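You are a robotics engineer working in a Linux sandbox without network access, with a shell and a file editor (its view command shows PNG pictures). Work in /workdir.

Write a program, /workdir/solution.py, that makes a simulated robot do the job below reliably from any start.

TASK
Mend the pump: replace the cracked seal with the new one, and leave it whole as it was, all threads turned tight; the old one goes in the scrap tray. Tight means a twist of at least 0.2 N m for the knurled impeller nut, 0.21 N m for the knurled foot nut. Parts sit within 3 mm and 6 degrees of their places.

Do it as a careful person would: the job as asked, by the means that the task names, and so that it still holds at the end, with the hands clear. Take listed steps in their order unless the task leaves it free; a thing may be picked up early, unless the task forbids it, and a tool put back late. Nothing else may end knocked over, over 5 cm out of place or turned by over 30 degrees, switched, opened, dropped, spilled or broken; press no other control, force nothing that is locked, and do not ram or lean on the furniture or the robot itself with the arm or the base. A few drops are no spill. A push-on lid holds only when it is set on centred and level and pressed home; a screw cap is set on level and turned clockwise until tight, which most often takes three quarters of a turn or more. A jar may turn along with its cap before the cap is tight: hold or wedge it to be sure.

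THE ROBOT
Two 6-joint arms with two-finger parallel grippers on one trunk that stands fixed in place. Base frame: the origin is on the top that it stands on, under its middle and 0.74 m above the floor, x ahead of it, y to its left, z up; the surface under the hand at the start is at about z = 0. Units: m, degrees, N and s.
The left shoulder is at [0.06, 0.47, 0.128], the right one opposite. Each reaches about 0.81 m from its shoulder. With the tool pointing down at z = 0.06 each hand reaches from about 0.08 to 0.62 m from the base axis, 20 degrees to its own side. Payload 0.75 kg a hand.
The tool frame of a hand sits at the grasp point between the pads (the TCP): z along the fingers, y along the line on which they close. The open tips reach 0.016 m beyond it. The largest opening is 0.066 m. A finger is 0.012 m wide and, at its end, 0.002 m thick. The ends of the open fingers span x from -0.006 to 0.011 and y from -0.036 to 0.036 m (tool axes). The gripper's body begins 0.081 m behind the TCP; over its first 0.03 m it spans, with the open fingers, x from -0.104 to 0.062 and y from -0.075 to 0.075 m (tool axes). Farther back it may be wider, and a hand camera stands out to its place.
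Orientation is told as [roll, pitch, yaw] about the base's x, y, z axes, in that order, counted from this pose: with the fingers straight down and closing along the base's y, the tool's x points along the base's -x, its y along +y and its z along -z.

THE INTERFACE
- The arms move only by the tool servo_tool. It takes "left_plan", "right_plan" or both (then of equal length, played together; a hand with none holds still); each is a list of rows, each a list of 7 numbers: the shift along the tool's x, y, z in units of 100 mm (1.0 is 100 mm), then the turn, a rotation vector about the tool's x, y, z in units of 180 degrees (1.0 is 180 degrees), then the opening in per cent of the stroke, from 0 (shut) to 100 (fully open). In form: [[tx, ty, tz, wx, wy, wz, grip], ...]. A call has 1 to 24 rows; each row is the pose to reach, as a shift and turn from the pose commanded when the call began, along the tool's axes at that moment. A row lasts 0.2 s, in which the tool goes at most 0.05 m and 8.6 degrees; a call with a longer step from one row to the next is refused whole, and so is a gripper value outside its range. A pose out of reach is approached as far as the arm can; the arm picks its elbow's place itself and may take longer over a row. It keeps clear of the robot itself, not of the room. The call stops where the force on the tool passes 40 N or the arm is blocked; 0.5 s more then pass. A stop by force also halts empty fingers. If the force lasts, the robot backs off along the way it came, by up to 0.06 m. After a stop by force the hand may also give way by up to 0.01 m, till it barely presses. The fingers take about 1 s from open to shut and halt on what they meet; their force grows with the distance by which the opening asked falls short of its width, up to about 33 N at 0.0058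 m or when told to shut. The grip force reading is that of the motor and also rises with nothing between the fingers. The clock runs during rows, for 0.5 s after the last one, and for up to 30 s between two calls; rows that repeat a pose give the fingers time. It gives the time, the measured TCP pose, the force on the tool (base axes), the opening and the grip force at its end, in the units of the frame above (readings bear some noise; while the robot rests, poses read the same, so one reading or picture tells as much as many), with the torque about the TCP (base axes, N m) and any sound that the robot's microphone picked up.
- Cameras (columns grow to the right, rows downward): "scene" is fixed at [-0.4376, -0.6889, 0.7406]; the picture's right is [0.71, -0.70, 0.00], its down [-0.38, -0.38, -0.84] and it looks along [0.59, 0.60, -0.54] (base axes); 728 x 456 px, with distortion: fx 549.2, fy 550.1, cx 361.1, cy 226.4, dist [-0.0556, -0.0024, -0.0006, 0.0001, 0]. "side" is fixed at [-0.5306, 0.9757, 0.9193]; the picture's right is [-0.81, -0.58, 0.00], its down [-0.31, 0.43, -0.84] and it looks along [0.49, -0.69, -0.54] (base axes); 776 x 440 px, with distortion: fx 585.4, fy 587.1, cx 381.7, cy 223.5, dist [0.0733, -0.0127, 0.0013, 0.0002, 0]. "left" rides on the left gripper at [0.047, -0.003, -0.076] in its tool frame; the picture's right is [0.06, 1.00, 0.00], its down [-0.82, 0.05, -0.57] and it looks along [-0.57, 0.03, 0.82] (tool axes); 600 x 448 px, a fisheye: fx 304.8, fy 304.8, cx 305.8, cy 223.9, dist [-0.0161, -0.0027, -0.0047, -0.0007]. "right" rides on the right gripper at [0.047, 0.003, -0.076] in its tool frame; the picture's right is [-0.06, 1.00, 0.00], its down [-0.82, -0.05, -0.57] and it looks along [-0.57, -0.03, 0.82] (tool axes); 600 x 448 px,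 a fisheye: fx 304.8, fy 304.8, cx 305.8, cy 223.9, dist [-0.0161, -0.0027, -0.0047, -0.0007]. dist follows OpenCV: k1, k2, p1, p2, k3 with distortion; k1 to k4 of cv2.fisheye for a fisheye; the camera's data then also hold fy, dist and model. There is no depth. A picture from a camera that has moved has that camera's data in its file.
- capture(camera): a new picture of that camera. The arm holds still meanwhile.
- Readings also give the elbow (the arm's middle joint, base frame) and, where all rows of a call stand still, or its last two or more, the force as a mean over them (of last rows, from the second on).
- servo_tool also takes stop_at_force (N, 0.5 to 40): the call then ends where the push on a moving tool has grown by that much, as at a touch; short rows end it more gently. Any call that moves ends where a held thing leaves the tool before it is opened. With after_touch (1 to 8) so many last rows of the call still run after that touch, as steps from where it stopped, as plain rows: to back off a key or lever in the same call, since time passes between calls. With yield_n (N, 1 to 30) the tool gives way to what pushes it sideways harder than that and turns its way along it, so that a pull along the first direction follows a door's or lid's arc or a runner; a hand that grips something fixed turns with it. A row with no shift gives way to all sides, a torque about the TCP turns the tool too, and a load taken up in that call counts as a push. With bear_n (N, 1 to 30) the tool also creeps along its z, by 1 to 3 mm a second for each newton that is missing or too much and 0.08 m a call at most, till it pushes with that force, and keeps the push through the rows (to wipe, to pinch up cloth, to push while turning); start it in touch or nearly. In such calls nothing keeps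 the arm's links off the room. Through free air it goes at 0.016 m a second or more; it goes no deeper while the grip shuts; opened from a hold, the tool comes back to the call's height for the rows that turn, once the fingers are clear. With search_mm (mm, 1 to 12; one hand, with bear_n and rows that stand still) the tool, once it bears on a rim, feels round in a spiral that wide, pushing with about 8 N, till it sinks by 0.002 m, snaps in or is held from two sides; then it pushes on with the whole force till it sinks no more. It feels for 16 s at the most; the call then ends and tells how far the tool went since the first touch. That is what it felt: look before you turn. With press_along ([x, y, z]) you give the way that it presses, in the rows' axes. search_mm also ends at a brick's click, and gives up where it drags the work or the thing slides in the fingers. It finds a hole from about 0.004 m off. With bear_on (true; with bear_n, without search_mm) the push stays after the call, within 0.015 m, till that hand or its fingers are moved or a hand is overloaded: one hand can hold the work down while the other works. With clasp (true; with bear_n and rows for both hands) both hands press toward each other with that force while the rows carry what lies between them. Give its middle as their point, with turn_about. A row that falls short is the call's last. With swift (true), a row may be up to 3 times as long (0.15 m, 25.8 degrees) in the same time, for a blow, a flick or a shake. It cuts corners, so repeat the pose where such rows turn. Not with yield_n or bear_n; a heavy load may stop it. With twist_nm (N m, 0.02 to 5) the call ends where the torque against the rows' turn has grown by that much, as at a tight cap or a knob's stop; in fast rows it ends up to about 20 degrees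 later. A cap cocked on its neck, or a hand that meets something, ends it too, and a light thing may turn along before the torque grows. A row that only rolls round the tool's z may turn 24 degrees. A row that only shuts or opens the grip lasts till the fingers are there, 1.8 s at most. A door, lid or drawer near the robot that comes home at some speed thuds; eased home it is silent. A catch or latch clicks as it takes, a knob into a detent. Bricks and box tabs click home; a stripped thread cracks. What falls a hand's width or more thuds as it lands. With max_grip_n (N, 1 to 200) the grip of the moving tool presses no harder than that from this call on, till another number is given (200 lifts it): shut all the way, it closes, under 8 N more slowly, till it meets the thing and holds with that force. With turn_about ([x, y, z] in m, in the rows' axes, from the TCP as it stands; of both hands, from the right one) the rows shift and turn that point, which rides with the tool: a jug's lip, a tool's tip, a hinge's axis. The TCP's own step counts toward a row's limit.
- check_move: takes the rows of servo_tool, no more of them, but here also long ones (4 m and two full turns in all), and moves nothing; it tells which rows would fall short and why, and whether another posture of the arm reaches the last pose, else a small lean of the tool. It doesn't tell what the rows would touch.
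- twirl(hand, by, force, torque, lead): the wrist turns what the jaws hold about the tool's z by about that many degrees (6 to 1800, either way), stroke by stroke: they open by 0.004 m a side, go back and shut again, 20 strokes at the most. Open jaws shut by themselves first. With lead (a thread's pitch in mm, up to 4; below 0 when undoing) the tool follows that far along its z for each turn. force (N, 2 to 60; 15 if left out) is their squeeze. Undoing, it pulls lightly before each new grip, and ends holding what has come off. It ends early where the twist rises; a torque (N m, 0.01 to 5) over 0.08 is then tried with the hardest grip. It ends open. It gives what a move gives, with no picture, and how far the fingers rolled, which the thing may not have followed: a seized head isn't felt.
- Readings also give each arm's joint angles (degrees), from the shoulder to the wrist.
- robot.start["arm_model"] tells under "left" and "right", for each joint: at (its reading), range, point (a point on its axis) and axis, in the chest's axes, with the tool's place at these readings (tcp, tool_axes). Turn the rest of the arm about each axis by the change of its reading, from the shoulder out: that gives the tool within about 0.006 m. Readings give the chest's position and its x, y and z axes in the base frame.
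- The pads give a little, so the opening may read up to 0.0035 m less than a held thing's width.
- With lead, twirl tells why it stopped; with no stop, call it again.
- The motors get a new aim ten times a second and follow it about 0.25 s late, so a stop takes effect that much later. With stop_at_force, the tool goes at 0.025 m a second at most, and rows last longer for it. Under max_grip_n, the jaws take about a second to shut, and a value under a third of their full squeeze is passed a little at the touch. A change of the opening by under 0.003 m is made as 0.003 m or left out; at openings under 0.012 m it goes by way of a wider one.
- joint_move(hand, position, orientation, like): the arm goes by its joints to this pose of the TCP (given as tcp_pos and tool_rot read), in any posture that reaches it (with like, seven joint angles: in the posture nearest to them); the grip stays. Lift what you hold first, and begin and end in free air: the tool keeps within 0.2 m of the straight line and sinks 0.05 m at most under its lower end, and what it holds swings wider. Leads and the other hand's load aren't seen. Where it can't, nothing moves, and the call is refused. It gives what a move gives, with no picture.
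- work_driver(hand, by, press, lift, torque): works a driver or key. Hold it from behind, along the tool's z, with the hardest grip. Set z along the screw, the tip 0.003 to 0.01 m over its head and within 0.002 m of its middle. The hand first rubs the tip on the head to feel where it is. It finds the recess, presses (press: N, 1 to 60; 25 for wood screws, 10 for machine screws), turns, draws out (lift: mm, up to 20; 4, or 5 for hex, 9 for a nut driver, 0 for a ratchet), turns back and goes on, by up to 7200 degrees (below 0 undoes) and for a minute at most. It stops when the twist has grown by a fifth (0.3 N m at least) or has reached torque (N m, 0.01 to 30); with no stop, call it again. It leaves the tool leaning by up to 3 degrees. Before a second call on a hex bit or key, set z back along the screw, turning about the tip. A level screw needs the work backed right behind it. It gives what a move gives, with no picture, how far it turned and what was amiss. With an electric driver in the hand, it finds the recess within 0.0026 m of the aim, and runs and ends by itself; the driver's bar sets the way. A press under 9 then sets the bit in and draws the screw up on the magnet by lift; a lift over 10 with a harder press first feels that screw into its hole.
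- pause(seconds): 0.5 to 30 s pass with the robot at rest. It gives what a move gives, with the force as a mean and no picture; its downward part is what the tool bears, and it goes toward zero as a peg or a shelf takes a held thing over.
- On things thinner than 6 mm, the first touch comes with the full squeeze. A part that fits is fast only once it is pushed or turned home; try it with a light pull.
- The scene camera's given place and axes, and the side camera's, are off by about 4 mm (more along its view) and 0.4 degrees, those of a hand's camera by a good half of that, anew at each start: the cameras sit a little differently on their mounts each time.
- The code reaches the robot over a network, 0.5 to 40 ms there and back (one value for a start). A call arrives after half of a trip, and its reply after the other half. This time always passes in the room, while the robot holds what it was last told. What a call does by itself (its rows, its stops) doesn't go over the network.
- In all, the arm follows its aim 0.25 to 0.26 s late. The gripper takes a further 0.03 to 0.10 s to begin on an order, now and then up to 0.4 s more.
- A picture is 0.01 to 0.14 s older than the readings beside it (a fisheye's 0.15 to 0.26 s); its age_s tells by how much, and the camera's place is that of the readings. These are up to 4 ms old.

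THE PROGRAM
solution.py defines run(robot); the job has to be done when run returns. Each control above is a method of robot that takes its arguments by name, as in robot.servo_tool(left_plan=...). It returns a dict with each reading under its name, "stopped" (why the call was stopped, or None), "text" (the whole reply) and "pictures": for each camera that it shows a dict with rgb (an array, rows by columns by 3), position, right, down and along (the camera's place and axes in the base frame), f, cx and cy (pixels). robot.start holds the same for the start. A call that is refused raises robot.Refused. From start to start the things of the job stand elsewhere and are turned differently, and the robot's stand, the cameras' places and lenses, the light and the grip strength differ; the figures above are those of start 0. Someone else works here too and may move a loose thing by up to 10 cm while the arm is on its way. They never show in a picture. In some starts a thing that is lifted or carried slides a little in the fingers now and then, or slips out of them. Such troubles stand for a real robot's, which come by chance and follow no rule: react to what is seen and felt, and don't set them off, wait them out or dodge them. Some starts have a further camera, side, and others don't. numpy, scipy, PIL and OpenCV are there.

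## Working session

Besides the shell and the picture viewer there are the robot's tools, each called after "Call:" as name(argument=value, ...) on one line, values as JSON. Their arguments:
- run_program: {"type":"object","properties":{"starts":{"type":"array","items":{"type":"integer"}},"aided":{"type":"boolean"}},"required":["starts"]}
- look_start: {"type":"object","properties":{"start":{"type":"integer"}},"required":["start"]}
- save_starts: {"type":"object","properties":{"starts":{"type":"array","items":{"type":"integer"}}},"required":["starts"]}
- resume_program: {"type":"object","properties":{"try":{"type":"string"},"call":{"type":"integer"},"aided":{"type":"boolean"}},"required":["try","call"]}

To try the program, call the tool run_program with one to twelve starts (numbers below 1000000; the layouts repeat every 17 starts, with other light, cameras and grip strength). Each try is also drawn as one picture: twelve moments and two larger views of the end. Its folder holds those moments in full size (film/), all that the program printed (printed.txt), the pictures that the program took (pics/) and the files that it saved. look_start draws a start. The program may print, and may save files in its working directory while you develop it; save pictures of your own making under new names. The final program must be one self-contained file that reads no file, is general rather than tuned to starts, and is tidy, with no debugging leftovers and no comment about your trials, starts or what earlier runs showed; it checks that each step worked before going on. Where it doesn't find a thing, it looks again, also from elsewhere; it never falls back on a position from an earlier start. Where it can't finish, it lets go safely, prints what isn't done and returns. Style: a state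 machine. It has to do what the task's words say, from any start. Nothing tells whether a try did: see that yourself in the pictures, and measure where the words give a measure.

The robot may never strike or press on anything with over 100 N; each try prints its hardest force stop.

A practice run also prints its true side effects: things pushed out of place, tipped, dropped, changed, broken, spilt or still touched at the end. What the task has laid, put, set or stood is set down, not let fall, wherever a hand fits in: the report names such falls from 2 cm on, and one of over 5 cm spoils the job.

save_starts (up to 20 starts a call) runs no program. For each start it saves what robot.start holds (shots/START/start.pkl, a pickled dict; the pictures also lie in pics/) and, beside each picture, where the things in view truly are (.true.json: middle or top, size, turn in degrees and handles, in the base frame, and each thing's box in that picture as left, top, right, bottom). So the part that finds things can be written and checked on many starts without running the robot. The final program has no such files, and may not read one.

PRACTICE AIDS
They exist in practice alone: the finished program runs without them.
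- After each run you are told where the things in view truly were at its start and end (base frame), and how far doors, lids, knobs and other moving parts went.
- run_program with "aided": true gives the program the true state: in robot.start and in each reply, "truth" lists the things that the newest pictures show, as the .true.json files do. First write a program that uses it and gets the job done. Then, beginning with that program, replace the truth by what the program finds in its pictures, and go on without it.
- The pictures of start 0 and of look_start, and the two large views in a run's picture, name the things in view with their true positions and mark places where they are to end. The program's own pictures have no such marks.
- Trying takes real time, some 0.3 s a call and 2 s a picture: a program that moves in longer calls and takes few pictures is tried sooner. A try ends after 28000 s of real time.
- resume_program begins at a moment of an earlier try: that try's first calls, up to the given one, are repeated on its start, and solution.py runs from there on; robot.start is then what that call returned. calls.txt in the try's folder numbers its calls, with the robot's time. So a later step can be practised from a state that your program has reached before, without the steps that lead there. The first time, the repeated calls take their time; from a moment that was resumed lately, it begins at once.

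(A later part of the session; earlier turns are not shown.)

```bash
cd /workdir && cat mk.sh harness.py env.py ed.py l5.py x1.py && ./mk.sh && ls runs
```

```text
#!/bin/bash
# usage: mk.sh [python lines...]  -> development build with the harness;  mk.sh final -> clean build
cd /workdir
if [ "$1" = final ]; then cat src/*.py > solution.py; else ( cat src/*.py; for l in "$@"; do echo "$l"; done; cat harness.py ) > solution.py; fi
python3 -c "import ast;ast.parse(open('solution.py').read())" && wc -l solution.py
# development harness: exec'd after the sources
import pickle,sys,time,traceback,builtins,os
np.set_printoptions(suppress=True,linewidth=200)
def md(x): return ' '.join(f'{v:.1f}' for v in np.r_[x[:3]/MM,x[3:6]/DEG])
class Proxy:
    def __init__(s,r,n=0): s.r,s.n,s.t,s.start,s.Refused,s.last=r,n,0,r.start,r.Refused,None
    def __getattr__(s,k):
        f=getattr(s.r,k)
        def g(**a):
            x=f(**a); s.n+=1; s.t=x.get('t',s.t); s.last=x
            for l in x['text'].split('\n'):
                if any(w in l.lower() for w in('sound','heard','stopped','short','thud','click','crack')) and 'truth' not in l: log('   !!',k,l[:200])
            return x
        return g
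R=None; J=None; LOG=None; NV=[0]; QUIET=[0]
def log(*a): builtins.print(f'{R.n:4d} {R.t:6.0f}',*a,file=LOG,flush=True)
def print(*a): log('PRINT',*a); builtins.print(*a)
def wrap_method(cls,name,after):
    f=getattr(cls,name)
    def g(s,*a,**k):
        r=f(s,*a,**k); after(s,r,*a,**k); return r
    setattr(cls,name,g)
def _look(s,v):
    v.id=NV[0]=R.n; os.makedirs('views',exist_ok=True)
    pickle.dump(dict(rgb=cv2.imencode('.png',v.rgb)[1],f=v.focal[0],fy=v.focal[1],cx=v.centre[0],cy=v.centre[1],dist=v.dist,model='fisheye',position=v.pose[:3,3].copy(),right=v.pose[:3,0].copy(),down=v.pose[:3,1].copy(),along=v.pose[:3,2].copy(),clear=cv2.imencode('.png',v.clear)[1],hand=v.hand,opening=v.opening,job=dump(J),truth=R.last.get('truth')),open(f'views/{v.id:04d}.pkl','wb'))
    log('  look',s.side,np.round(s.tool[:3,3]/MM),f'rolled {s.rolled/DEG:.0f} tilt {tilt_of(s.tool)/DEG:.0f}')
def dump(job):
    rs=[job.robot]; job.robot=None
    for a in job.arms: a.robot=None
    import io
    class P(pickle.Pickler):
        def persistent_id(s,o):
            if isinstance(o,Shape): return next(k for k,v in globals().items() if v is o)
            if isinstance(o,Enum): return f'{type(o).__name__}.{o.name}'
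            if isinstance(o,type) and o in(Job,Arm,Bench,Part): return o.__name__
    b=io.BytesIO()
    st=dict(job={k:v for k,v in job.__dict__.items() if k not in('arms','rests','bench','arm','part','troubles')},arms=[a.__dict__ for a in job.arms],rests=[job.rests[a] for a in job.arms],arm=job.arms.index(job.arm),
        part=None if job.part is None else job.bench.parts.index(job.part),parts=[{k:getattr(p,k) for k in ('spot','home','pose','hand_yaw')} for p in job.bench.parts],bench={k:v for k,v in job.bench.__dict__.items() if k not in('arms','parts','stack','old_seal','new_seal')})
    P(b).dump(st); job.robot=rs[0]
    for a in job.arms: a.robot=rs[0]
    return b.getvalue()
def undump(b,robot):
    import io
    class U(pickle.Unpickler):
        def persistent_load(s,k): return eval(k)
    st=U(io.BytesIO(b)).load(); job=Job(robot if robot is not None and 'arm_model' in robot.start and len(robot.start['pictures'])>2 else type('r',(),dict(start=pickle.load(open('/workdir/shots/0/start.pkl','rb')))))
    job.robot=robot; job.__dict__.update(st['job'],robot=robot)
    for a,d,r in zip(job.arms,st['arms'],st['rests']): a.__dict__.update(d,robot=robot); job.rests[a]=r
    job.arm=job.arms[st['arm']]; job.bench.__dict__.update(st['bench'])
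    for p,d in zip(job.bench.parts,st['parts']): p.__dict__.update(d)
    job.part=None if st['part'] is None else job.bench.parts[st['part']]
    return job
def install():
    wrap_method(Arm,'look',_look)
    def _fit(s,f,things,*a,**k):
        if not QUIET[0]: log('    fit',[n for n,v in globals().items() if v is things[0][0]][:1],f'sup {f.support:.2f} n {f.count}',md(f.twist))
    wrap_method(View,'fit',_fit)
    ff=Bench.find
    def find(s,view,part,*a,**k):
        QUIET[0]=1; r=ff(s,view,part,*a,**k); QUIET[0]=0; log('    find',part.name,getattr(view,'id',0),None if r is None else np.round(r[:3,3]/MM)); return r
    Bench.find=find
    wrap_method(Arm,'settle',lambda s,r,goal,**k: log('    settle',md(difference(s.tool,goal))))
    wrap_method(Arm,'push',lambda s,r,goal: log('    push',md(difference(s.tool,goal)),f'z {s.tool[2,3]/MM:.1f} F',s.force))
    wrap_method(Arm,'roll',lambda s,r,ang,*a,**k: log(f'    roll {ang/DEG:.0f} -> {s.rolled/DEG:.0f} T {s.torque[2]:.2f} w {s.opening/MM:.1f}',np.round(s.tool[:3,3]/MM,1),s.force) if s.grip==0 else None)
    wrap_method(Arm,'set_opening',lambda s,r,o: log(f'    shut w {s.opening/MM:.1f} z {s.tool[2,3]/MM:.1f} grip',R.last[s.side+'_grasp_force'],s.force) if o==0 else None)
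    wrap_method(Job,'twist',lambda s,r: log(f'    twist {r:.2f}'))
    wrap_method(Job,'see_grip',lambda s,r,v: log('    hold',np.round(s.hold[:3,3]/MM,1),f'tilt {tilt_of(s.hold)/DEG:.1f}'))
    global match
    m=match
    def match(views,marks,allowed):
        p,sc=m(views,marks,allowed); log('    match',marks[0][3],len(views),np.round(p[:2,3]/MM),round(yaw_of(p)/DEG),f'{sc:.2f}'); return p,sc
def run(robot,resume=globals().get('RESUME'),until=globals().get('UNTIL')):
    global R,J,LOG
    LOG=open('log.txt','w'); R=Proxy(robot,resume[1] if resume else 0); install(); os.makedirs('states',exist_ok=True)
    if resume:
        import glob
        R.start=dict(robot.start,pictures=dict.fromkeys(pickle.load(open(f'/workdir/runs/{resume[0]}/cams.pkl','rb'))))
        b=open(f'/workdir/runs/{resume[0]}/states/{resume[1]:04d}.pkl','rb').read(); J=undump(b,None); J.robot=R
        for a in J.arms: a.robot=R
    else: J=Job(R)
    pickle.dump(list(R.start['pictures']),open('cams.pkl','wb')); t0=time.time()
    if globals().get('EXP'):
        exec(open('/workdir/'+EXP).read(),globals()); return
    while J.state is not State.DONE:
        if not os.path.exists(f'states/{R.n:04d}.pkl'): open(f'states/{R.n:04d}.pkl','wb').write(dump(J))
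        if J.state not in(State.CHOOSE,State.DELIVER): log('==',J.state.name,J.part and J.part.name,f'[{time.time()-t0:.0f}s]')
        if until and until(J): break
        was=J.state
        try: J.step()
        except Exception: log('CRASH',traceback.format_exc()); builtins.print('CRASH'); return
        if was is State.SURVEY:
            B=J.bench
            for n,p in(('pump',B.pump),('tray',B.tray),('leaflet',B.leaflet),('seal',B.new_seal.pose)): log('  FOUND',n,None if p is None else (np.round(p[:3,3]/MM,1),round(yaw_of(p)/DEG,1)))
            for a in J.arms: log('  ERR',a.side,np.round(a.errors[:6]/DEG,1),md(a.errors[6:12]),np.round(a.errors[12:15]/MM,1),round(a.errors[15]/DEG,1))
    print('UNDONE',len(J.undone()),'troubles',len(J.troubles),f't {R.t:.0f} real {time.time()-t0:.0f}')
import glob,pickle,os,sys,time
for _f in sorted(glob.glob('/workdir/src/*.py')): exec(compile(open(_f).read(),_f,'exec'))
np.set_printoptions(suppress=True,linewidth=200)
from top import truth
from mont import mont
def md(x): return np.round(np.r_[x[:3]/MM,x[3:6]/DEG],1)
def draw(view,things,others=(),zoom=2,col=(0,255,0),im=None):
    if im is None: im=cv2.resize(view.rgb[:,:,::-1],None,fx=zoom,fy=zoom,interpolation=cv2.INTER_CUBIC)
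    for u in view.outline(things,others)[1]: cv2.circle(im,tuple(np.round(((u+.5)*zoom-.5)*16).astype(int)),12,col,-1,cv2.LINE_AA,4)
    return im
def fat(d):
    v=View(d); v.clear=d['clear']; v.hand=d.get('hand'); v.opening=d.get('opening',0); return v
G=lambda p:type('g',(),p)
def start(k): return pickle.load(open(f'/workdir/shots/{k}/start.pkl','rb'))
def tp(k,n):
    t=[t for t in truth(k) if t['name']==n][0]; return upright((*t.get('centre',t.get('top'))[:2],0),t['yaw']*DEG)
exec(open('/workdir/harness.py').read().split('def install')[0].replace('def print(','def _print('))
def lv(run,n):
    f=glob.glob(f'/workdir/runs/{run}/views/{n:04d}.pkl')[0]; d=pickle.load(open(f,'rb'))
    d['rgb']=cv2.imdecode(d['rgb'],1); d['clear']=cv2.imdecode(d['clear'],0); v=fat(d); v.truth=d['truth']
    return v,undump(d['job'],None)
def ids(run): return sorted(int(os.path.basename(f)[:4]) for f in glob.glob(f'/workdir/runs/{run}/views/*.pkl'))
def state(run,n): return undump(open(glob.glob(f'/workdir/runs/{run}/states/{n:04d}.pkl')[0],'rb').read(),None)
def sub(f,*pairs):
    import glob
    p=glob.glob(f'/workdir/src/{f}*')[0]; s=open(p).read()
    for a,b in zip(pairs[::2],pairs[1::2]):
        assert s.count(a)==1,(s.count(a),a); s=s.replace(a,b)
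    open(p,'w').write(s)
def between(f,a,b,new):
    import glob
    p=glob.glob(f'/workdir/src/{f}*')[0]; s=open(p).read(); assert s.count(a)==1,(s.count(a),a); i=s.index(a); j=s.index(b,i+1) if b else len(s)
    open(p,'w').write(s[:i]+new+s[j:])
exec(open('env.py').read())
run=sys.argv[1]; ns=eval(sys.argv[2])
ims=[lv(run,n)[0].rgb[:,:,::-1] for n in ns]
mont(ims,'v/a.png',int(sys.argv[3]) if len(sys.argv)>3 else 3,float(sys.argv[4]) if len(sys.argv)>4 else 1.0,ns)
B=J.bench
def tell(name):
    x=R.capture(camera='scene')
    for t in x.get('truth') or []:
        if name.split()[-1] in t['name']: log('TRUTH',t['name'],t.get('centre'),t.get('size'),t.get('yaw'))
for i in (9,5,3,8,6,2,4,7,1):
    J.part=part=B.parts[i]; log('==',part.name)
    try:
        for _ in range(3):
            if J.fetch() is State.DELIVER: break
        a=J.arm; p=a.tool[:3,3].copy(); way=p-B.pump[:3,3]; way[2]=0; way/=np.linalg.norm(way); way=np.array([-way[1],way[0],0])
        J.travel(a.nearest(shift(*(-way*.04))@shift(z=.19-p[2])@a.tool))
        d=a.tool[:3,:3].T@way
        rows=[[*(d*.25*k),0,0,0,0 if k<1 else 100] for k in range(1,5)]
        a.grip=100.0
        try: a._send(rows,a.aim)
        except Trouble as e: log(e)
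        a.aim=a.angles+a.lag
        part.spot=Spot.UNKNOWN
        v=J.look_at(np.r_[p[:2],0],.15)
        for t in R.last.get('truth') or []:
            if part.name.split()[-1] in t['name']: log('TRUTH',t['name'],t.get('centre'),t.get('size'),t.get('yaw'),'from',np.round(p,3))
    except Trouble as e: log('TROUBLE',e); J.recover()
1719 solution.py
002_start13
003_start13
004_start13
004_start7
005_start13
006_start13
007_start13
008_start13
009_start13
010_start13
011_start13
012_start13
013_start13
014_start13
015_start13
016_start10
017_start17
017_start18
017_start22
017_start25
018_start18
018_start30
019_start34
019_start43
020_start36
020_start39
020_start43
020_start48
021_start48
```

Call:
run_program(starts=[51,56,60,64])

```text
start 51: the program ran to its end; ended at 887 s after 661 calls; force stops 0; side effects: none; picture: runs/022_start51/film.png
truly, at the start (base frame, m): new seal middle [0.129, -0.019, 0.007], turned -75.0 degrees; suction plate middle [0.095, 0.1, 0.134], turned -90.0 degrees; strainer basket middle [0.095, 0.1, 0.15], turned -90.0 degrees; stud spacer middle [0.095, 0.166, 0.137], turned -90.0 degrees; stud spacer middle [0.095, 0.034, 0.137], turned -90.0 degrees; knurled foot nut middle [0.095, 0.166, 0.161], turned -90.0 degrees; knurled foot nut middle [0.095, 0.034, 0.161], turned -90.0 degrees; scrap tray top [0.06, -0.172, 0.008], turned 178.0 degrees; drainage pump leaflet middle [0.334, 0.3, 0.133], turned -96.0 degrees
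truly, at the end (base frame, m): new seal middle [0.095, 0.1, 0.103], turned -79.0 degrees; open impeller middle [0.095, 0.101, 0.122], turned -94.0 degrees; suction plate middle [0.327, 0.012, 0.01], turned -59.0 degrees; strainer basket middle [0.125, 0.281, 0.02], turned 171.0 degrees; stud spacer middle [0.258, 0.032, 0.007], turned -163.0 degrees; stud spacer middle [0.187, 0.22, 0.007], turned 24.0 degrees; knurled foot nut middle [-0.023, 0.121, 0.013], turned 43.0 degrees; knurled foot nut middle [0.193, 0.352, 0.013], turned -133.0 degrees; knurled impeller nut middle [0.095, 0.1, 0.141], turned -50.0 degrees; cracked seal middle [0.062, -0.175, 0.015], turned 90.0 degrees; scrap tray top [0.06, -0.172, 0.008], turned 178.0 degrees; drainage pump leaflet middle [0.334, 0.3, 0.133], turned -96.0 degrees
park: the left arm has no free way to [0.332 0.007 0.053]
fetch: the fingers do not hold the cracked seal
impeller nut: tightened to 0.36 N m
fetch: the left arm has no free way to [0.332 0.009 0.075]
fetch: the left arm has no free way to [0.332 0.009 0.075]
fetch: the left arm has no free way to [0.332 0.009 0.075]
fetch: the left arm has no free way to [0.332 0.009 0.075]
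fetch: the left arm has no free way to [0.332 0.009 0.075]
fetch: the left arm has no free way to [0.332 0.009 0.075]
UNDONE 6 troubles 8 t 887 real 817

start 56: the program ran to its end; ended at 1245 s after 966 calls; force stops 3, the hardest at 49 N; side effects: none; picture: runs/022_start56/film.png
truly, at the start (base frame, m): new seal middle [0.124, 0.033, 0.007], turned 28.0 degrees; suction plate middle [0.145, 0.15, 0.134], turned -90.0 degrees; strainer basket middle [0.145, 0.15, 0.15], turned -90.0 degrees; stud spacer middle [0.145, 0.216, 0.137], turned -90.0 degrees; stud spacer middle [0.145, 0.084, 0.137], turned -90.0 degrees; knurled foot nut middle [0.145, 0.216, 0.161], turned -90.0 degrees; knurled foot nut middle [0.145, 0.084, 0.161], turned -90.0 degrees; scrap tray top [0.22, -0.11, 0.008], turned -90.0 degrees; drainage pump leaflet middle [0.547, 0.376, 0.133], turned -97.0 degrees
truly, at the end (base frame, m): new seal middle [0.146, 0.15, 0.103], turned 27.0 degrees; suction plate middle [0.145, 0.15, 0.134], turned -90.0 degrees; strainer basket middle [0.145, 0.15, 0.15], turned 90.0 degrees; stud spacer middle [0.145, 0.216, 0.137], turned -94.0 degrees; stud spacer middle [0.145, 0.084, 0.137], turned -90.0 degrees; knurled foot nut middle [0.145, 0.216, 0.161], turned -40.0 degrees; knurled foot nut middle [0.145, 0.084, 0.161], turned -24.0 degrees; cracked seal middle [0.223, -0.066, 0.015], turned 55.0 degrees; scrap tray top [0.22, -0.11, 0.008], turned -90.0 degrees; drainage pump leaflet middle [0.547, 0.376, 0.133], turned -97.0 degrees
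park: stopped in row 2 (left hand): the force on the tool passed its limit at 40 N (the readings are from after the stop); the commanded pose is now the measured one
park: stopped in row 3 (left hand): the force on the tool passed its limit at 40 N (the readings are from after the stop); the commanded pose is now the measured one
park: stopped in row 2 (left hand): the force on the tool passed its limit at 49 N (the readings are from after the stop); the commanded pose is now the measured one
fit: stopped in row 4 (left hand): the held thing left the tool; the commanded pose is now the measured one
impeller nut: tightened to 0.29 N m
fetch: the strainer is not where it was
foot nut: tightened to 0.37 N m
foot nut: tightened to 0.35 N m
UNDONE 0 troubles 5 t 1245 real 1195

start 60: the program ran to its end; ended at 1322 s after 1005 calls; force stops 0; side effects: none; picture: runs/022_start60/film.png
truly, at the start (base frame, m): new seal middle [0.091, 0.1, 0.007], turned 52.0 degrees; suction plate middle [0.145, 0.0, 0.134], turned -90.0 degrees; strainer basket middle [0.145, 0.0, 0.15], turned -90.0 degrees; stud spacer middle [0.145, 0.066, 0.137], turned -90.0 degrees; stud spacer middle [0.145, -0.066, 0.137], turned -90.0 degrees; knurled foot nut middle [0.145, 0.066, 0.161], turned -90.0 degrees; knurled foot nut middle [0.145, -0.066, 0.161], turned -90.0 degrees; scrap tray top [0.22, -0.26, 0.008], turned -90.0 degrees; drainage pump leaflet middle [0.479, 0.178, 0.133], turned -97.0 degrees; scrap tray middle [0.22, -0.26, 0.022], turned -90.0 degrees
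truly, at the end (base frame, m): new seal middle [0.145, 0.0, 0.103], turned 22.0 degrees; suction plate middle [0.144, 0.0, 0.134], turned -90.0 degrees; strainer basket middle [0.144, 0.0, 0.15], turned -90.0 degrees; stud spacer middle [0.144, 0.066, 0.137], turned -95.0 degrees; stud spacer middle [0.146, -0.066, 0.137], turned -89.0 degrees; knurled foot nut middle [0.145, 0.066, 0.161], turned -41.0 degrees; knurled foot nut middle [0.145, -0.066, 0.161], turned -179.0 degrees; cracked seal middle [0.221, -0.259, 0.015], turned -116.0 degrees; scrap tray top [0.22, -0.26, 0.008], turned -90.0 degrees; scrap tray middle [0.22, -0.26, 0.022], turned -90.0 degrees; drainage pump leaflet middle [0.479, 0.178, 0.133], turned -97.0 degrees
fetch: the new seal is not where it was
fit: the impeller misses its pin
impeller nut: tightened to 0.35 N m
foot nut: tightened to 0.35 N m
foot nut: tightened to 0.33 N m
UNDONE 0 troubles 2 t 1322 real 1268

start 64: the program ran to its end; ended at 1247 s after 960 calls; force stops 0; side effects: none; picture: runs/022_start64/film.png
truly, at the start (base frame, m): new seal middle [0.156, -0.009, 0.007], turned -29.0 degrees; suction plate middle [0.145, 0.1, 0.134], turned -90.0 degrees; strainer basket middle [0.145, 0.1, 0.15], turned -90.0 degrees; stud spacer middle [0.145, 0.166, 0.137], turned -90.0 degrees; stud spacer middle [0.145, 0.034, 0.137], turned -90.0 degrees; knurled foot nut middle [0.145, 0.166, 0.161], turned -90.0 degrees; knurled foot nut middle [0.145, 0.034, 0.161], turned -90.0 degrees; scrap tray top [0.22, -0.16, 0.008], turned -90.0 degrees; drainage pump leaflet middle [0.512, 0.357, 0.133], turned -92.0 degrees; scrap tray middle [0.22, -0.16, 0.022], turned -90.0 degrees
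truly, at the end (base frame, m): new seal middle [0.145, 0.1, 0.103], turned -24.0 degrees; suction plate middle [0.146, 0.1, 0.134], turned -90.0 degrees; strainer basket middle [0.146, 0.099, 0.15], turned -90.0 degrees; stud spacer middle [0.145, 0.165, 0.137], turned -93.0 degrees; stud spacer middle [0.145, 0.034, 0.137], turned -92.0 degrees; knurled foot nut middle [0.145, 0.166, 0.161], turned -122.0 degrees; knurled foot nut middle [0.145, 0.034, 0.161], turned -51.0 degrees; cracked seal middle [0.221, -0.161, 0.015], turned 41.0 degrees; scrap tray top [0.22, -0.16, 0.008], turned -90.0 degrees; drainage pump leaflet middle [0.512, 0.357, 0.133], turned -92.0 degrees
impeller nut: tightened to 0.32 N m
foot nut: tightened to 0.33 N m
foot nut: tightened to 0.42 N m
UNDONE 0 troubles 0 t 1247 real 1200
```

```bash
cd /workdir && grep -E "==|FOUND|PRINT|!!|CRASH" runs/022_start51/log.txt | head -70; echo; grep -E "==|PRINT|!!|CRASH" runs/022_start56/log.txt | cut -c1-150 | head -90
```

```text
   0      0 == SURVEY None [0s]
  72    106   FOUND pump (array([99.8, 99.2, -0.4]), np.float64(-0.4))
  72    106   FOUND tray (array([  62.6, -171.2,    0. ]), np.float64(178.0))
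  72    106   FOUND leaflet (array([338.2, 299.7,   0. ]), np.float64(-96.1))
  72    106   FOUND seal (array([132.6, -20. ,   1.6]), np.float64(0.0))
  72    106 == UNSCREW foot nut [115s]
 116    194 == PARK foot nut [190s]
 131    212 == UNSCREW foot nut [212s]
 184    304 == PARK foot nut [291s]
 201    327 == LIFT_OFF strainer [320s]
 214    343 == PARK strainer [333s]
 229    360 == LIFT_OFF spacer [348s]
 242    376 == PARK spacer [359s]
 257    393 == LIFT_OFF spacer [376s]
 267    405 == PARK spacer [385s]
 282    422 == LIFT_OFF suction plate [401s]
 295    437 == PARK suction plate [411s]
 295    437 PRINT park: the left arm has no free way to [0.332 0.007 0.053]
 295    437 == RECOVER suction plate [413s]
 297    440 == PARK suction plate [416s]
 312    456 == UNSCREW impeller nut [435s]
 359    542 == PARK impeller nut [501s]
 376    561 == LIFT_OFF impeller [521s]
 388    574 == PARK impeller [530s]
 404    589 == LIFT_OFF cracked seal [545s]
 417    602 == PARK cracked seal [556s]
 432    616 == FETCH cracked seal [571s]
 442    630    !! servo_tool right hand out of reach, approached as far as the arm can: row 1 (row 1: the arm would meet the robot's body; short by 0.008 m and 0.0 degrees)
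 446    633    !! servo_tool right hand out of reach, approached as far as the arm can: row 1 (row 1: the arm would meet the robot's body; short by 0.008 m and 1.0 degrees)
 446    633 PRINT fetch: the fingers do not hold the cracked seal
 446    633 == RECOVER cracked seal [583s]
 449    637 == FETCH cracked seal [585s]
 460    646 == SCRAP cracked seal [595s]
 478    666 == FETCH new seal [614s]
 492    683 == FIT new seal [628s]
 515    704 == CHECK new seal [651s]
 519    707 == FETCH impeller [655s]
 532    720 == FIT impeller [666s]
 555    741 == CHECK impeller [690s]
 559    744 == FETCH impeller nut [694s]
 575    760 == FIT impeller nut [706s]
 593    780 == SCREW_DOWN impeller nut [728s]
 625    848    !! servo_tool stopped in row 14 (left hand): the torque grew by the amount asked; the commanded pose is now the measured one
 625    848 == TIGHTEN impeller nut [784s]
 641    863 PRINT impeller nut: tightened to 0.36 N m
 641    863 == CHECK impeller nut [800s]
 645    866 == FETCH suction plate [803s]
 646    868 PRINT fetch: the left arm has no free way to [0.332 0.009 0.075]
 646    868 == RECOVER suction plate [805s]
 648    870 == FETCH suction plate [806s]
 649    871 PRINT fetch: the left arm has no free way to [0.332 0.009 0.075]
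 649    871 == RECOVER suction plate [807s]
 651    874 == FETCH suction plate [808s]
 652    875 PRINT fetch: the left arm has no free way to [0.332 0.009 0.075]
 652    875 == RECOVER suction plate [809s]
 654    877 == FETCH suction plate [810s]
 655    878 PRINT fetch: the left arm has no free way to [0.332 0.009 0.075]
 655    878 == RECOVER suction plate [811s]
 657    880 == FETCH suction plate [813s]
 658    881 PRINT fetch: the left arm has no free way to [0.332 0.009 0.075]
 658    881 == RECOVER suction plate [813s]
 659    882 == FETCH suction plate [814s]
 660    884 PRINT fetch: the left arm has no free way to [0.332 0.009 0.075]
 660    884 == GIVE_UP suction plate [815s]
 660    884 == WITHDRAW suction plate [815s]
 661    887 PRINT UNDONE 6 troubles 8 t 887 real 817

   0      0 == SURVEY None [0s]
  73    105 == UNSCREW foot nut [114s]
 116    190 == PARK foot nut [185s]
 131    206 == UNSCREW foot nut [204s]
 179    292 == PARK foot nut [282s]
 194    308 == LIFT_OFF strainer [300s]
 204    320 == PARK strainer [309s]
 220    339 == LIFT_OFF spacer [328s]
 232    354 == PARK spacer [339s]
 247    369 == LIFT_OFF spacer [352s]
 258    380 == PARK spacer [361s]
 272    396 == LIFT_OFF suction plate [375s]
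 282    409 == PARK suction plate [384s]
 288    417    !! servo_tool stopped in row 2 (left hand): the force on the tool passed its limit at 40 N (the readings are from after the stop); the 
 288    417 PRINT park: stopped in row 2 (left hand): the force on the tool passed its limit at 40 N (the readings are from after the stop); the comma
 288    417 == RECOVER suction plate [393s]
 290    419 == PARK suction plate [395s]
 294    423    !! servo_tool stopped in row 3 (left hand): the force on the tool passed its limit at 40 N (the readings are from after the stop); the 
 294    423 PRINT park: stopped in row 3 (left hand): the force on the tool passed its limit at 40 N (the readings are from after the stop); the comma
 294    423 == RECOVER suction plate [400s]
 296    425 == PARK suction plate [401s]
 301    428    !! servo_tool stopped in row 2 (left hand): the force on the tool passed its limit at 49 N (the readings are from after the stop); the 
 301    428 PRINT park: stopped in row 2 (left hand): the force on the tool passed its limit at 49 N (the readings are from after the stop); the comma
 301    428 == RECOVER suction plate [406s]
 303    430 == PARK suction plate [408s]
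 316    442 == UNSCREW impeller nut [421s]
 363    534 == PARK impeller nut [494s]
 377    550 == LIFT_OFF impeller [510s]
 386    560 == PARK impeller [518s]
 402    576 == LIFT_OFF cracked seal [535s]
 415    590 == SCRAP cracked seal [546s]
 433    609 == FETCH new seal [567s]
 447    624 == PARK new seal [579s]
 461    636 == FETCH new seal [591s]
 471    645 == FIT new seal [600s]
 494    666 == CHECK new seal [622s]
 498    669 == FETCH impeller [626s]
 510    681 == FIT impeller [636s]
 511    683    !! servo_tool stopped in row 4 (left hand): the held thing left the tool; the commanded pose is now the measured one
 511    683 PRINT fit: stopped in row 4 (left hand): the held thing left the tool; the commanded pose is now the measured one
 511    683 == RECOVER impeller [638s]
 514    686 == SEARCH impeller [640s]
 518    690 == FETCH impeller [644s]
 532    703 == FIT impeller [654s]
 555    724 == CHECK impeller [681s]
 559    728 == FETCH impeller nut [684s]
 571    739 == FIT impeller nut [694s]
 586    755 == SCREW_DOWN impeller nut [714s]
 617    821    !! servo_tool stopped in row 14 (left hand): the torque grew by the amount asked; the commanded pose is now the measured one
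 617    821 == TIGHTEN impeller nut [768s]
 634    837 PRINT impeller nut: tightened to 0.29 N m
 634    837 == CHECK impeller nut [786s]
 638    840 == FETCH suction plate [789s]
 654    857 == FIT suction plate [803s]
 675    879 == CHECK suction plate [830s]
 679    882 == FETCH spacer [834s]
 692    896 == FIT spacer [846s]
 712    917 == CHECK spacer [868s]
 716    920 == FETCH spacer [871s]
 732    935 == FIT spacer [882s]
 753    955 == CHECK spacer [900s]
 757    958 == FETCH strainer [904s]
 763    966 PRINT fetch: the strainer is not where it was
 763    966 == RECOVER strainer [911s]
 765    969 == SEARCH strainer [912s]
 769    975 == FETCH strainer [918s]
 779    985 == FIT strainer [927s]
 802   1006 == CHECK strainer [951s]
 806   1010 == FETCH foot nut [955s]
 822   1026 == FIT foot nut [968s]
 842   1046 == SCREW_DOWN foot nut [986s]
 874   1115    !! servo_tool stopped in row 14 (left hand): the torque grew by the amount asked; the commanded pose is now the measured one
 874   1115 == TIGHTEN foot nut [1052s]
 881   1123 PRINT foot nut: tightened to 0.37 N m
 881   1123 == CHECK foot nut [1060s]
 885   1126 == FETCH foot nut [1064s]
 901   1141 == FIT foot nut [1080s]
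 917   1158 == SCREW_DOWN foot nut [1099s]
 950   1226    !! servo_tool stopped in row 14 (left hand): the torque grew by the amount asked; the commanded pose is now the measured one
 950   1226 == TIGHTEN foot nut [1176s]
 960   1238 PRINT foot nut: tightened to 0.35 N m
 960   1238 == CHECK foot nut [1187s]
 964   1241 == WITHDRAW None [1192s]
 966   1245 PRINT UNDONE 0 troubles 5 t 1245 real 1195
```

View /workdir/runs/022_start51/film.png

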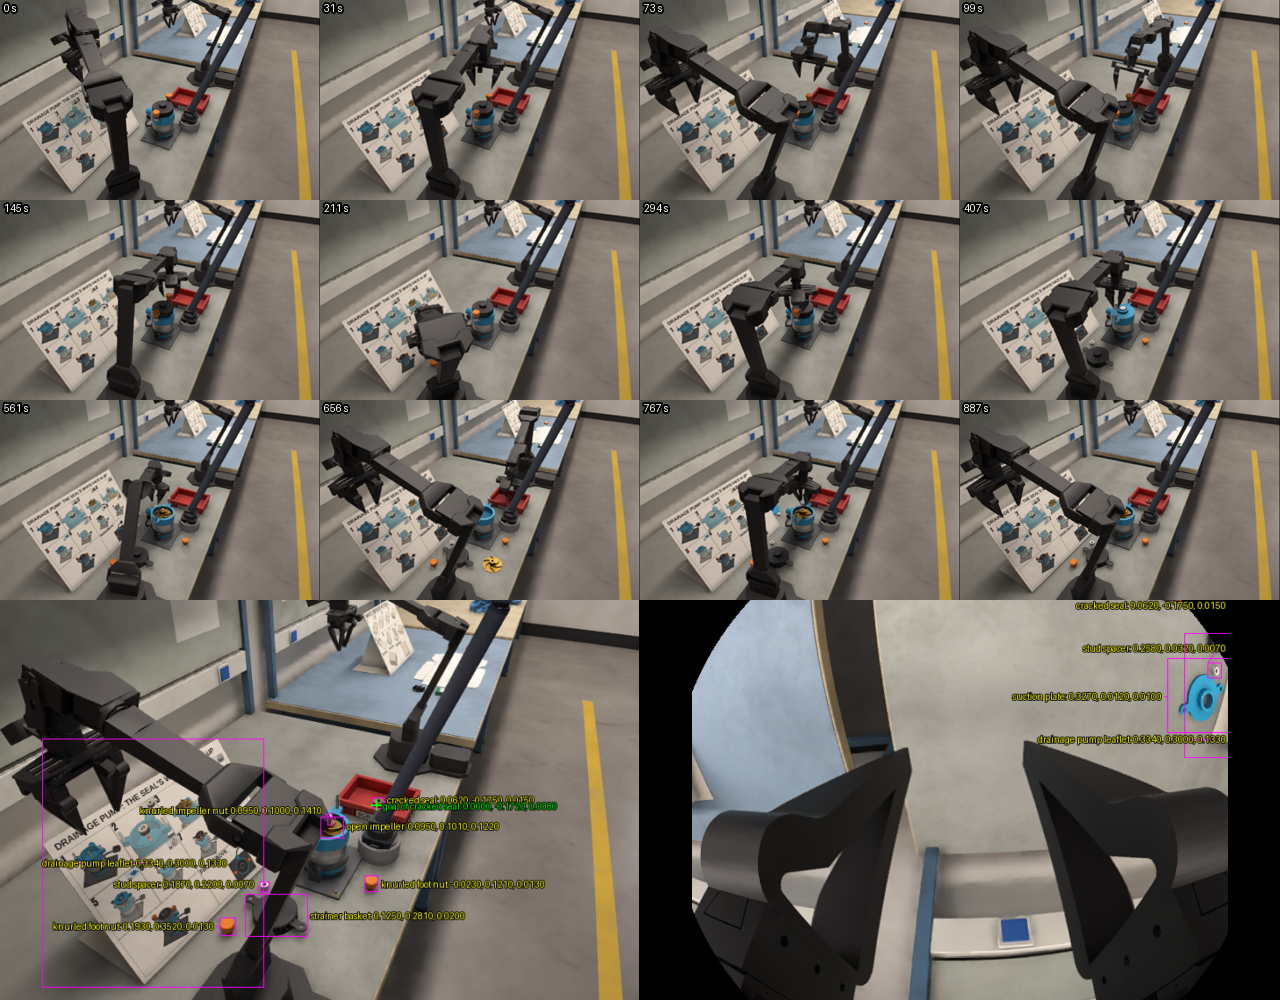

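```bash
cd /workdir && awk '$1>=272 && $1<=316' runs/022_start56/log.txt | cut -c1-200; echo; awk '$1>=295 && $1<=312' runs/022_start51/log.txt | cut -c1-200; echo;  awk '$1>=417 && $1<=460' runs/022_start51/log.txt | cut -c1-200; sed -n 283,303p runs/022_start56/calls.txt | cut -c1-250
```

```text
 272    396   look left [ 88. 290.  65.] rolled 119 tilt 1
 272    396     fit ['SPACER'] sup 0.78 n 98 0.4 1.1 0.6 0.0 -0.0 0.0
 272    396 == LIFT_OFF suction plate [375s]
 278    404   look left [143. 139. 174.] rolled 14 tilt 0
 278    404     fit ['BODY'] sup 0.88 n 440 0.3 0.0 -0.7 0.1 0.0 0.0
 280    407     settle 0.1 -0.5 -0.4 -0.2 0.4 -0.0
 281    408     shut w 45.0 z 149.5 grip 32.7 [ 1.5 -6.1  2.4]
 282    409     push -1.0 0.8 -1.1 0.1 -0.1 0.0 z 192.5 F [ 0.1 -0.6 -8.2]
 282    409 == PARK suction plate [384s]
 287    416   look left [252. 309.  51.] rolled -61 tilt 0
 287    416     fit ['PLATE'] sup 0.90 n 242 -0.0 0.1 -0.4 0.2 -0.4 0.2
 287    416     fit ['PLATE'] sup 0.90 n 242 0.0 0.1 -0.4 0.2 -0.4 0.2
 287    416     hold [ 3.   0.1 25.3] tilt 0.2
 288    417    !! servo_tool stopped in row 2 (left hand): the force on the tool passed its limit at 40 N (the readings are from after the stop); the commanded pose is now the measured one
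 288    417 PRINT park: stopped in row 2 (left hand): the force on the tool passed its limit at 40 N (the readings are from after the stop); the commanded pose is now the measured one
 288    417 == RECOVER suction plate [393s]
 290    419     push -0.1 0.6 -1.0 0.1 0.1 -0.2 z 56.7 F [  0.9   0.1 -10. ]
 290    419 == PARK suction plate [395s]
 293    421   look left [252. 311.  50.] rolled -61 tilt 0
 293    421     fit ['PLATE'] sup 0.49 n 240 -2.4 -0.6 -0.6 0.6 -2.3 -0.8
 293    421     fit ['PLATE'] sup 0.92 n 241 0.1 -0.0 -1.9 1.8 -9.8 0.6
 293    421     hold [ 0.7 -0.4 23.7] tilt 10.1
 294    423    !! servo_tool stopped in row 3 (left hand): the force on the tool passed its limit at 40 N (the readings are from after the stop); the commanded pose is now the measured one
 294    423 PRINT park: stopped in row 3 (left hand): the force on the tool passed its limit at 40 N (the readings are from after the stop); the commanded pose is now the measured one
 294    423 == RECOVER suction plate [400s]
 296    425     push -0.1 -0.6 1.7 -0.1 -0.0 -0.4 z 59.8 F [ 0.8 -0.1 -8.6]
 296    425 == PARK suction plate [401s]
 299    426   look left [254. 312.  49.] rolled -50 tilt 10
 299    426     fit ['PLATE'] sup 0.93 n 242 0.3 0.1 -0.1 -0.7 -5.2 0.0
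 299    426     fit ['PLATE'] sup 0.93 n 242 0.3 0.1 -0.1 -0.7 -5.2 0.0
 299    426     hold [-0.  -0.2 23.6] tilt 15.2
 301    428    !! servo_tool stopped in row 2 (left hand): the force on the tool passed its limit at 49 N (the readings are from after the stop); the commanded pose is now the measured one
 301    428 PRINT park: stopped in row 2 (left hand): the force on the tool passed its limit at 49 N (the readings are from after the stop); the commanded pose is now the measured one
 301    428 == RECOVER suction plate [406s]
 303    430     push -6.5 7.4 -10.6 2.8 2.0 2.5 z 44.3 F [-1.1  0.7 -6.7]
 303    430 == PARK suction plate [408s]
 306    432   look left [252. 316.  41.] rolled -48 tilt 16
 306    432     fit ['PLATE'] sup 0.31 n 242 1.0 0.0 1.2 -0.4 -0.0 -0.3
 306    432     fit ['PLATE'] sup 0.94 n 262 0.3 -0.0 0.5 0.0 -12.8 -0.4
 306    432     hold [-2.3 -0.2 23.8] tilt 28.0
 308    434     settle -0.2 0.1 -0.4 0.2 0.3 0.1
 309    435     push 0.4 -0.6 0.6 -0.1 -0.1 -0.3 z 28.1 F [ 2.4 -1.7  3. ]
 310    436     push 0.2 -0.2 0.0 -0.1 0.1 -0.1 z 25.4 F [ 2.5 -1.3  2.7]
 311    437     push -0.1 0.3 0.1 -0.1 -0.1 0.1 z 23.2 F [ 1.8 -0.1  5.1]
 312    438     push 0.1 0.2 2.2 0.0 -0.0 0.3 z 23.1 F [ 2.8 -0.2 10.5]
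 314    441     push 1.4 0.2 0.7 -0.1 -0.3 -0.1 z 68.9 F [-0.3  0.2 -7.5]
 316    442   look left [260. 313.  69.] rolled -36 tilt 28
 316    442     fit ['PLATE'] sup 0.94 n 308 -3.3 0.9 0.1 -0.2 -0.1 0.1
 316    442 == UNSCREW impeller nut [421s]

 295    437     push -0.7 -0.9 -3.3 0.4 0.0 0.0 z 191.8 F [ 0.4 -1.9 -8. ]
 295    437 == PARK suction plate [411s]
 295    437 PRINT park: the left arm has no free way to [0.332 0.007 0.053]
 295    437 == RECOVER suction plate [413s]
 297    440     push -0.1 -0.4 -0.5 0.2 -0.0 0.1 z 204.2 F [ 0.7  3.6 -6.5]
 297    440 == PARK suction plate [416s]
 301    446   look left [331.   8.  54.] rolled 1 tilt 1
 301    446     fit ['PLATE'] sup 0.92 n 242 -0.6 0.1 -0.5 -0.1 0.0 0.1
 301    446     fit ['PLATE'] sup 0.92 n 242 -0.6 0.1 -0.5 -0.1 0.0 0.1
 301    446     hold [ 2.4  0.2 27. ] tilt 0.6
 303    448     settle -1.1 -1.4 -1.1 -0.1 0.3 0.3
 304    448     push 1.1 -0.5 0.5 -0.0 -0.1 -0.3 z 32.2 F [ 3.2 -4.7 -1.9]
 305    449     push 0.8 0.6 1.5 0.1 -0.2 0.0 z 31.0 F [ 4.4 -7.8 -0.1]
 306    450     push 1.0 0.4 -1.3 0.1 -0.2 0.0 z 26.0 F [ 3.9 -7.1  7.4]
 307    451     push 1.0 0.4 0.9 0.1 -0.2 0.0 z 26.0 F [ 1.6 -1.2  8.1]
 308    452     push 1.1 0.2 3.0 -0.2 -0.3 0.0 z 26.0 F [ 5.1 -6.4 12.1]
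 310    455     push 0.5 0.1 -4.8 0.4 -0.0 0.0 z 66.1 F [ 1.1 -3.7 -6.5]
 312    456   look left [333.   8.  66.] rolled 1 tilt 0
 312    456     fit ['PLATE'] sup 0.91 n 277 0.2 0.7 0.2 0.2 -0.0 0.0
 312    456 == UNSCREW impeller nut [435s]

 417    602     push -0.1 -1.6 2.3 -0.2 0.0 -0.2 z 176.6 F [ 0.5 -0.9 -6.1]
 417    602 == PARK cracked seal [556s]
 422    607   look left [ 92. -51.  51.] rolled -29 tilt 1
 422    607     fit ['SEAL'] sup 0.70 n 102 -0.8 0.1 -0.7 -0.2 -2.7 0.0
 422    607     fit ['SEAL'] sup 0.71 n 100 -0.1 0.0 -1.7 -0.4 -8.6 -0.0
 422    607     hold [ 0.9  0.1 18.1] tilt 2.7
 424    609     settle -0.0 -0.1 -4.1 0.4 -0.1 -0.5
 425    610     push 0.6 0.3 -1.1 0.2 0.2 0.2 z 18.6 F [  0.7 -13.3   1.6]
 426    611     push 0.6 0.1 1.0 -0.3 0.0 0.3 z 18.5 F [  1.6 -12.7   2.8]
 427    612     push 0.9 -0.2 3.3 -0.4 -0.2 0.2 z 18.6 F [-1.3 14.1  3. ]
 428    613     push 0.5 -2.9 5.3 -0.9 0.0 0.1 z 18.4 F [-0.1 14.4  4.6]
 430    615     push -0.1 2.0 -7.4 1.3 0.0 -0.2 z 54.6 F [  0.4 -11.1  -3.1]
 432    616   look left [ 91. -51.  55.] rolled -27 tilt 3
 432    616     fit ['SEAL'] sup 0.86 n 103 -0.0 -0.8 1.0 -0.2 0.0 0.0
 432    616 == FETCH cracked seal [571s]
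 438    627   look right [ 94. -61.  53.] rolled 163 tilt 3
 438    627     fit ['SEAL'] sup 0.87 n 103 0.0 -0.2 1.0 -0.1 0.1 -0.0
 441    629   look right [ 90. -51.  48.] rolled 162 tilt 1
 441    629     fit ['SEAL'] sup 0.82 n 104 -0.1 -0.0 0.3 -0.1 0.0 -0.0
 442    630    !! servo_tool right hand out of reach, approached as far as the arm can: row 1 (row 1: the arm would meet the robot's body; short by 0.008 m and 0.0 degrees)
 445    633     settle 0.0 0.0 -1.1 0.5 0.3 -0.2
 446    633    !! servo_tool right hand out of reach, approached as far as the arm can: row 1 (row 1: the arm would meet the robot's body; short by 0.008 m and 1.0 degrees)
 446    633     shut w 43.0 z 20.9 grip 0.3 [-0.6  1.7  3.8]
 446    633 PRINT fetch: the fingers do not hold the cracked seal
 446    633 == RECOVER cracked seal [583s]
 449    637     push -0.0 -0.5 -6.2 -0.9 0.1 0.0 z 44.6 F [-0.5  0.7 -5.9]
 449    637 == FETCH cracked seal [585s]
 453    640   look right [ 93. -56.  72.] rolled 152 tilt 0
 453    640     fit ['SEAL'] sup 0.83 n 103 1.0 -0.0 -0.2 -0.0 -0.0 -0.0
 456    642   look right [ 91. -56.  44.] rolled 152 tilt 0
 456    642     fit ['SEAL'] sup 0.80 n 103 0.1 -0.1 0.2 -0.1 -0.0 -0.0
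 458    644     settle 0.3 -0.4 -0.6 0.3 0.4 -0.3
 459    646     shut w 28.8 z 21.5 grip 32.7 [-0.3  3.7 -0.1]
 460    646     push -0.7 -0.1 0.2 0.0 -0.1 0.1 z 46.7 F [ 0.   1.8 -6.2]
 460    646 == SCRAP cracked seal [595s]
283 410.1 s servo_tool
284 413.6 s servo_tool
285 415.1 s servo_tool
286 416.2 s pause
287 416.2 s capture
288 417.4 s servo_tool
289 418.5 s pause
290 419.4 s servo_tool
291 420.3 s servo_tool
292 421.3 s pause
293 421.3 s capture
294 422.8 s servo_tool
295 423.8 s pause
296 424.8 s servo_tool
297 425.5 s servo_tool
298 426.5 s pause
299 426.6 s capture
300 427.6 s servo_tool
301 428.4 s servo_tool
302 429.4 s pause
303 430.4 s servo_tool
```

```bash
cd /workdir && grep -n "misses its pin" -B32 -A40 runs/022_start60/log.txt | cut -c1-170
```

```text
393- 520    708 == CHECK new seal [660s]
394- 522    711     push -0.0 1.4 -2.5 0.3 0.0 0.3 z 177.5 F [-0.9  2.1 -5.8]
395- 524    712   look right [146.   7. 178.] rolled -99 tilt 1
396- 524    712     fit ['BODY'] sup 0.90 n 366 -0.0 0.0 0.5 -0.0 0.1 0.0
397- 524    712     fit ['SEAL'] sup 0.87 n 87 0.1 0.5 1.5 -0.3 1.3 0.0
398- 524    712 == FETCH impeller [664s]
399- 530    724   look left [305.  63.  88.] rolled 1 tilt 1
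400- 530    724     fit ['IMPELLER'] sup 0.89 n 160 0.1 0.1 -0.4 0.0 0.2 0.0
401- 533    726   look left [310.  80.  53.] rolled 2 tilt 1
402- 533    726     fit ['IMPELLER'] sup 0.86 n 144 0.3 -0.1 0.4 -0.1 0.2 0.0
403- 534    727     settle 0.4 0.3 -0.9 0.1 0.2 -0.1
404- 535    728     shut w 23.2 z 32.7 grip 32.7 [-2.9  4.   0.3]
405- 536    729     push 0.6 -1.1 -6.8 0.5 0.4 0.0 z 50.8 F [ 1.5 -2.2 -8.8]
406- 536    729 == FIT impeller [678s]
407- 541    734   look left [149.   3. 198.] rolled 2 tilt 0
408- 541    734     fit ['IMPELLER'] sup 0.93 n 136 0.2 0.2 -0.4 0.1 -0.4 0.0
409- 541    734     fit ['IMPELLER'] sup 0.93 n 136 0.3 0.2 -0.4 0.0 -0.4 0.0
410- 541    734     hold [ 2.5  0.2 31.8] tilt 0.5
411- 541    734     fit ['BODY'] sup 0.80 n 198 -0.1 -0.2 -0.1 0.0 -0.0 0.0
412- 543    736     settle -0.2 -0.5 -2.4 0.1 0.4 -0.2
413- 545    737   look left [146.   1. 183.] rolled 2 tilt 1
414- 545    737     fit ['IMPELLER'] sup 0.90 n 136 0.1 0.0 -0.1 -0.0 0.1 0.0
415- 545    737     fit ['IMPELLER'] sup 0.90 n 136 0.1 0.0 -0.1 -0.0 0.1 0.0
416- 545    737     hold [ 2.6  0.2 31.7] tilt 0.4
417- 545    737     fit ['BODY'] sup 0.85 n 214 -0.0 0.0 0.0 0.0 -0.0 -0.0
418- 550    742     settle 0.1 0.4 -0.9 0.4 -0.1 -0.2
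419- 551    743     push -1.0 0.8 -2.4 0.5 0.1 0.4 z 174.7 F [  3.3 -19.3   0.5]
420- 552    744     push -1.8 -0.4 -0.7 -0.1 0.1 -0.1 z 174.2 F [  3.6 -18.7   1.3]
421- 553    745     push -1.5 -0.5 -0.2 -0.2 0.0 -0.5 z 172.5 F [  2.9 -18.7   0.3]
422- 554    746     push -1.5 0.3 2.3 -0.1 -0.0 0.2 z 172.8 F [ 0.2 -4.  -0.3]
423- 555    747     push -0.2 -0.2 1.1 -0.2 -0.1 -0.5 z 169.4 F [  1.9 -10.3   1.9]
424- 556    748     push 0.8 0.3 6.1 -0.4 -0.1 0.0 z 152.3 F [ 1.4 -4.1  2. ]
425: 556    748 PRINT fit: the impeller misses its pin
426- 556    748 == RECOVER impeller [698s]
427- 558    750     push -1.1 -0.1 -1.4 0.2 0.0 0.2 z 187.8 F [ 0.4 -2.1 -7.6]
428- 558    750 == FIT impeller [700s]
429- 561    752   look left [147.   1. 196.] rolled 2 tilt 0
430- 561    752     fit ['IMPELLER'] sup 0.93 n 136 -0.0 -0.0 0.0 -0.0 -0.2 -0.0
431- 561    752     fit ['IMPELLER'] sup 0.93 n 136 -0.0 -0.0 -0.0 0.0 -0.2 -0.0
432- 561    752     hold [ 2.5  0.2 31.7] tilt 0.6
433- 561    752     fit ['BODY'] sup 0.86 n 196 -0.1 -0.2 -0.0 0.0 -0.0 -0.0
434- 563    754     settle 0.4 0.9 0.7 -0.1 -0.2 0.1
435- 565    755   look left [147.   2. 186.] rolled 2 tilt 1
436- 565    755     fit ['IMPELLER'] sup 0.93 n 136 0.0 -0.0 0.0 0.0 0.1 -0.0
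437- 565    755     fit ['IMPELLER'] sup 0.93 n 136 0.0 -0.0 0.0 0.0 0.1 -0.0
438- 565    755     hold [ 2.5  0.2 31.7] tilt 0.4
439- 565    755     fit ['BODY'] sup 0.86 n 210 0.1 0.1 -0.0 0.0 -0.0 0.0
440- 570    760     settle -0.3 0.4 -1.8 0.2 0.0 -0.2
441- 571    761     push -0.2 0.0 2.2 0.1 0.0 0.2 z 178.4 F [-0.7  2.  -4.5]
442- 572    762     push -1.0 -1.1 2.3 -0.2 0.3 -0.3 z 176.3 F [  1.6 -10.3   2. ]
443- 573    762     push -0.1 -0.0 -1.3 0.1 0.0 -0.1 z 170.5 F [  2.4 -11.2   1.9]
444- 574    763     push -0.0 0.5 -1.0 0.2 0.0 0.2 z 168.6 F [  1.7 -11.5   1.4]
445- 575    764     push 1.0 0.4 0.0 -0.2 -0.3 0.2 z 146.3 F [ 0.7 -3.2  3.4]
446- 576    765     push 1.2 0.6 -0.1 0.1 0.0 0.3 z 143.9 F [-1.7  7.4 -3. ]
447- 577    766     push 1.0 0.3 1.7 0.1 -0.1 0.3 z 143.5 F [1.2 4.9 0.5]
448- 578    767     push 1.1 -0.4 2.1 -0.1 -0.2 0.2 z 141.7 F [0.3 2.2 1.3]
449- 579    768     push 1.0 -0.5 3.6 -0.2 -0.2 0.3 z 141.0 F [ 2.9 -6.4 12.4]
450- 579    768 == CHECK impeller [720s]
451- 581    771     push 0.3 -0.0 -2.7 0.1 -0.1 0.2 z 177.3 F [ 1.3 -3.  -4.7]
452- 583    772   look left [148.   0. 178.] rolled 1 tilt 0
453- 583    772     fit ['BODY'] sup 0.84 n 271 0.1 -0.0 0.1 0.0 -0.0 0.0
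454- 583    772     fit ['IMPELLER'] sup 0.85 n 138 -0.1 -0.6 0.4 -0.4 0.3 -0.0
455- 583    772 == FETCH impeller nut [723s]
456- 589    778   look left [122. 267.  63.] rolled 5 tilt 1
457- 589    778     fit ['IMPELLER_NUT'] sup 0.58 n 116 -0.3 0.9 -2.0 0.1 0.0 0.0
458- 592    780   look left [119. 265.  33.] rolled 4 tilt 0
459- 592    780     fit ['IMPELLER_NUT'] sup 0.63 n 115 0.3 -2.4 5.7 0.2 0.1 0.0
460- 597    785     settle -0.6 0.8 -0.7 0.1 0.3 0.7
461- 598    786     shut w 24.5 z 16.2 grip 33.3 [0.4 3.  6.5]
462- 599    787     push -0.5 -3.8 1.3 -1.0 -0.0 0.1 z 42.6 F [ 0.5 -1.1 -8.1]
463- 599    787 == FIT impeller nut [735s]
464- 604    796   look left [146.   2. 178.] rolled -158 tilt 0
465- 604    796     fit ['IMPELLER_NUT'] sup 0.83 n 115 1.1 0.3 -1.4 -0.2 0.6 -0.0
```

```bash
cd /workdir && python3 l5.py 022_start56 "[287,293,306,316]" 2 1.0
```

```text
(no output)
```

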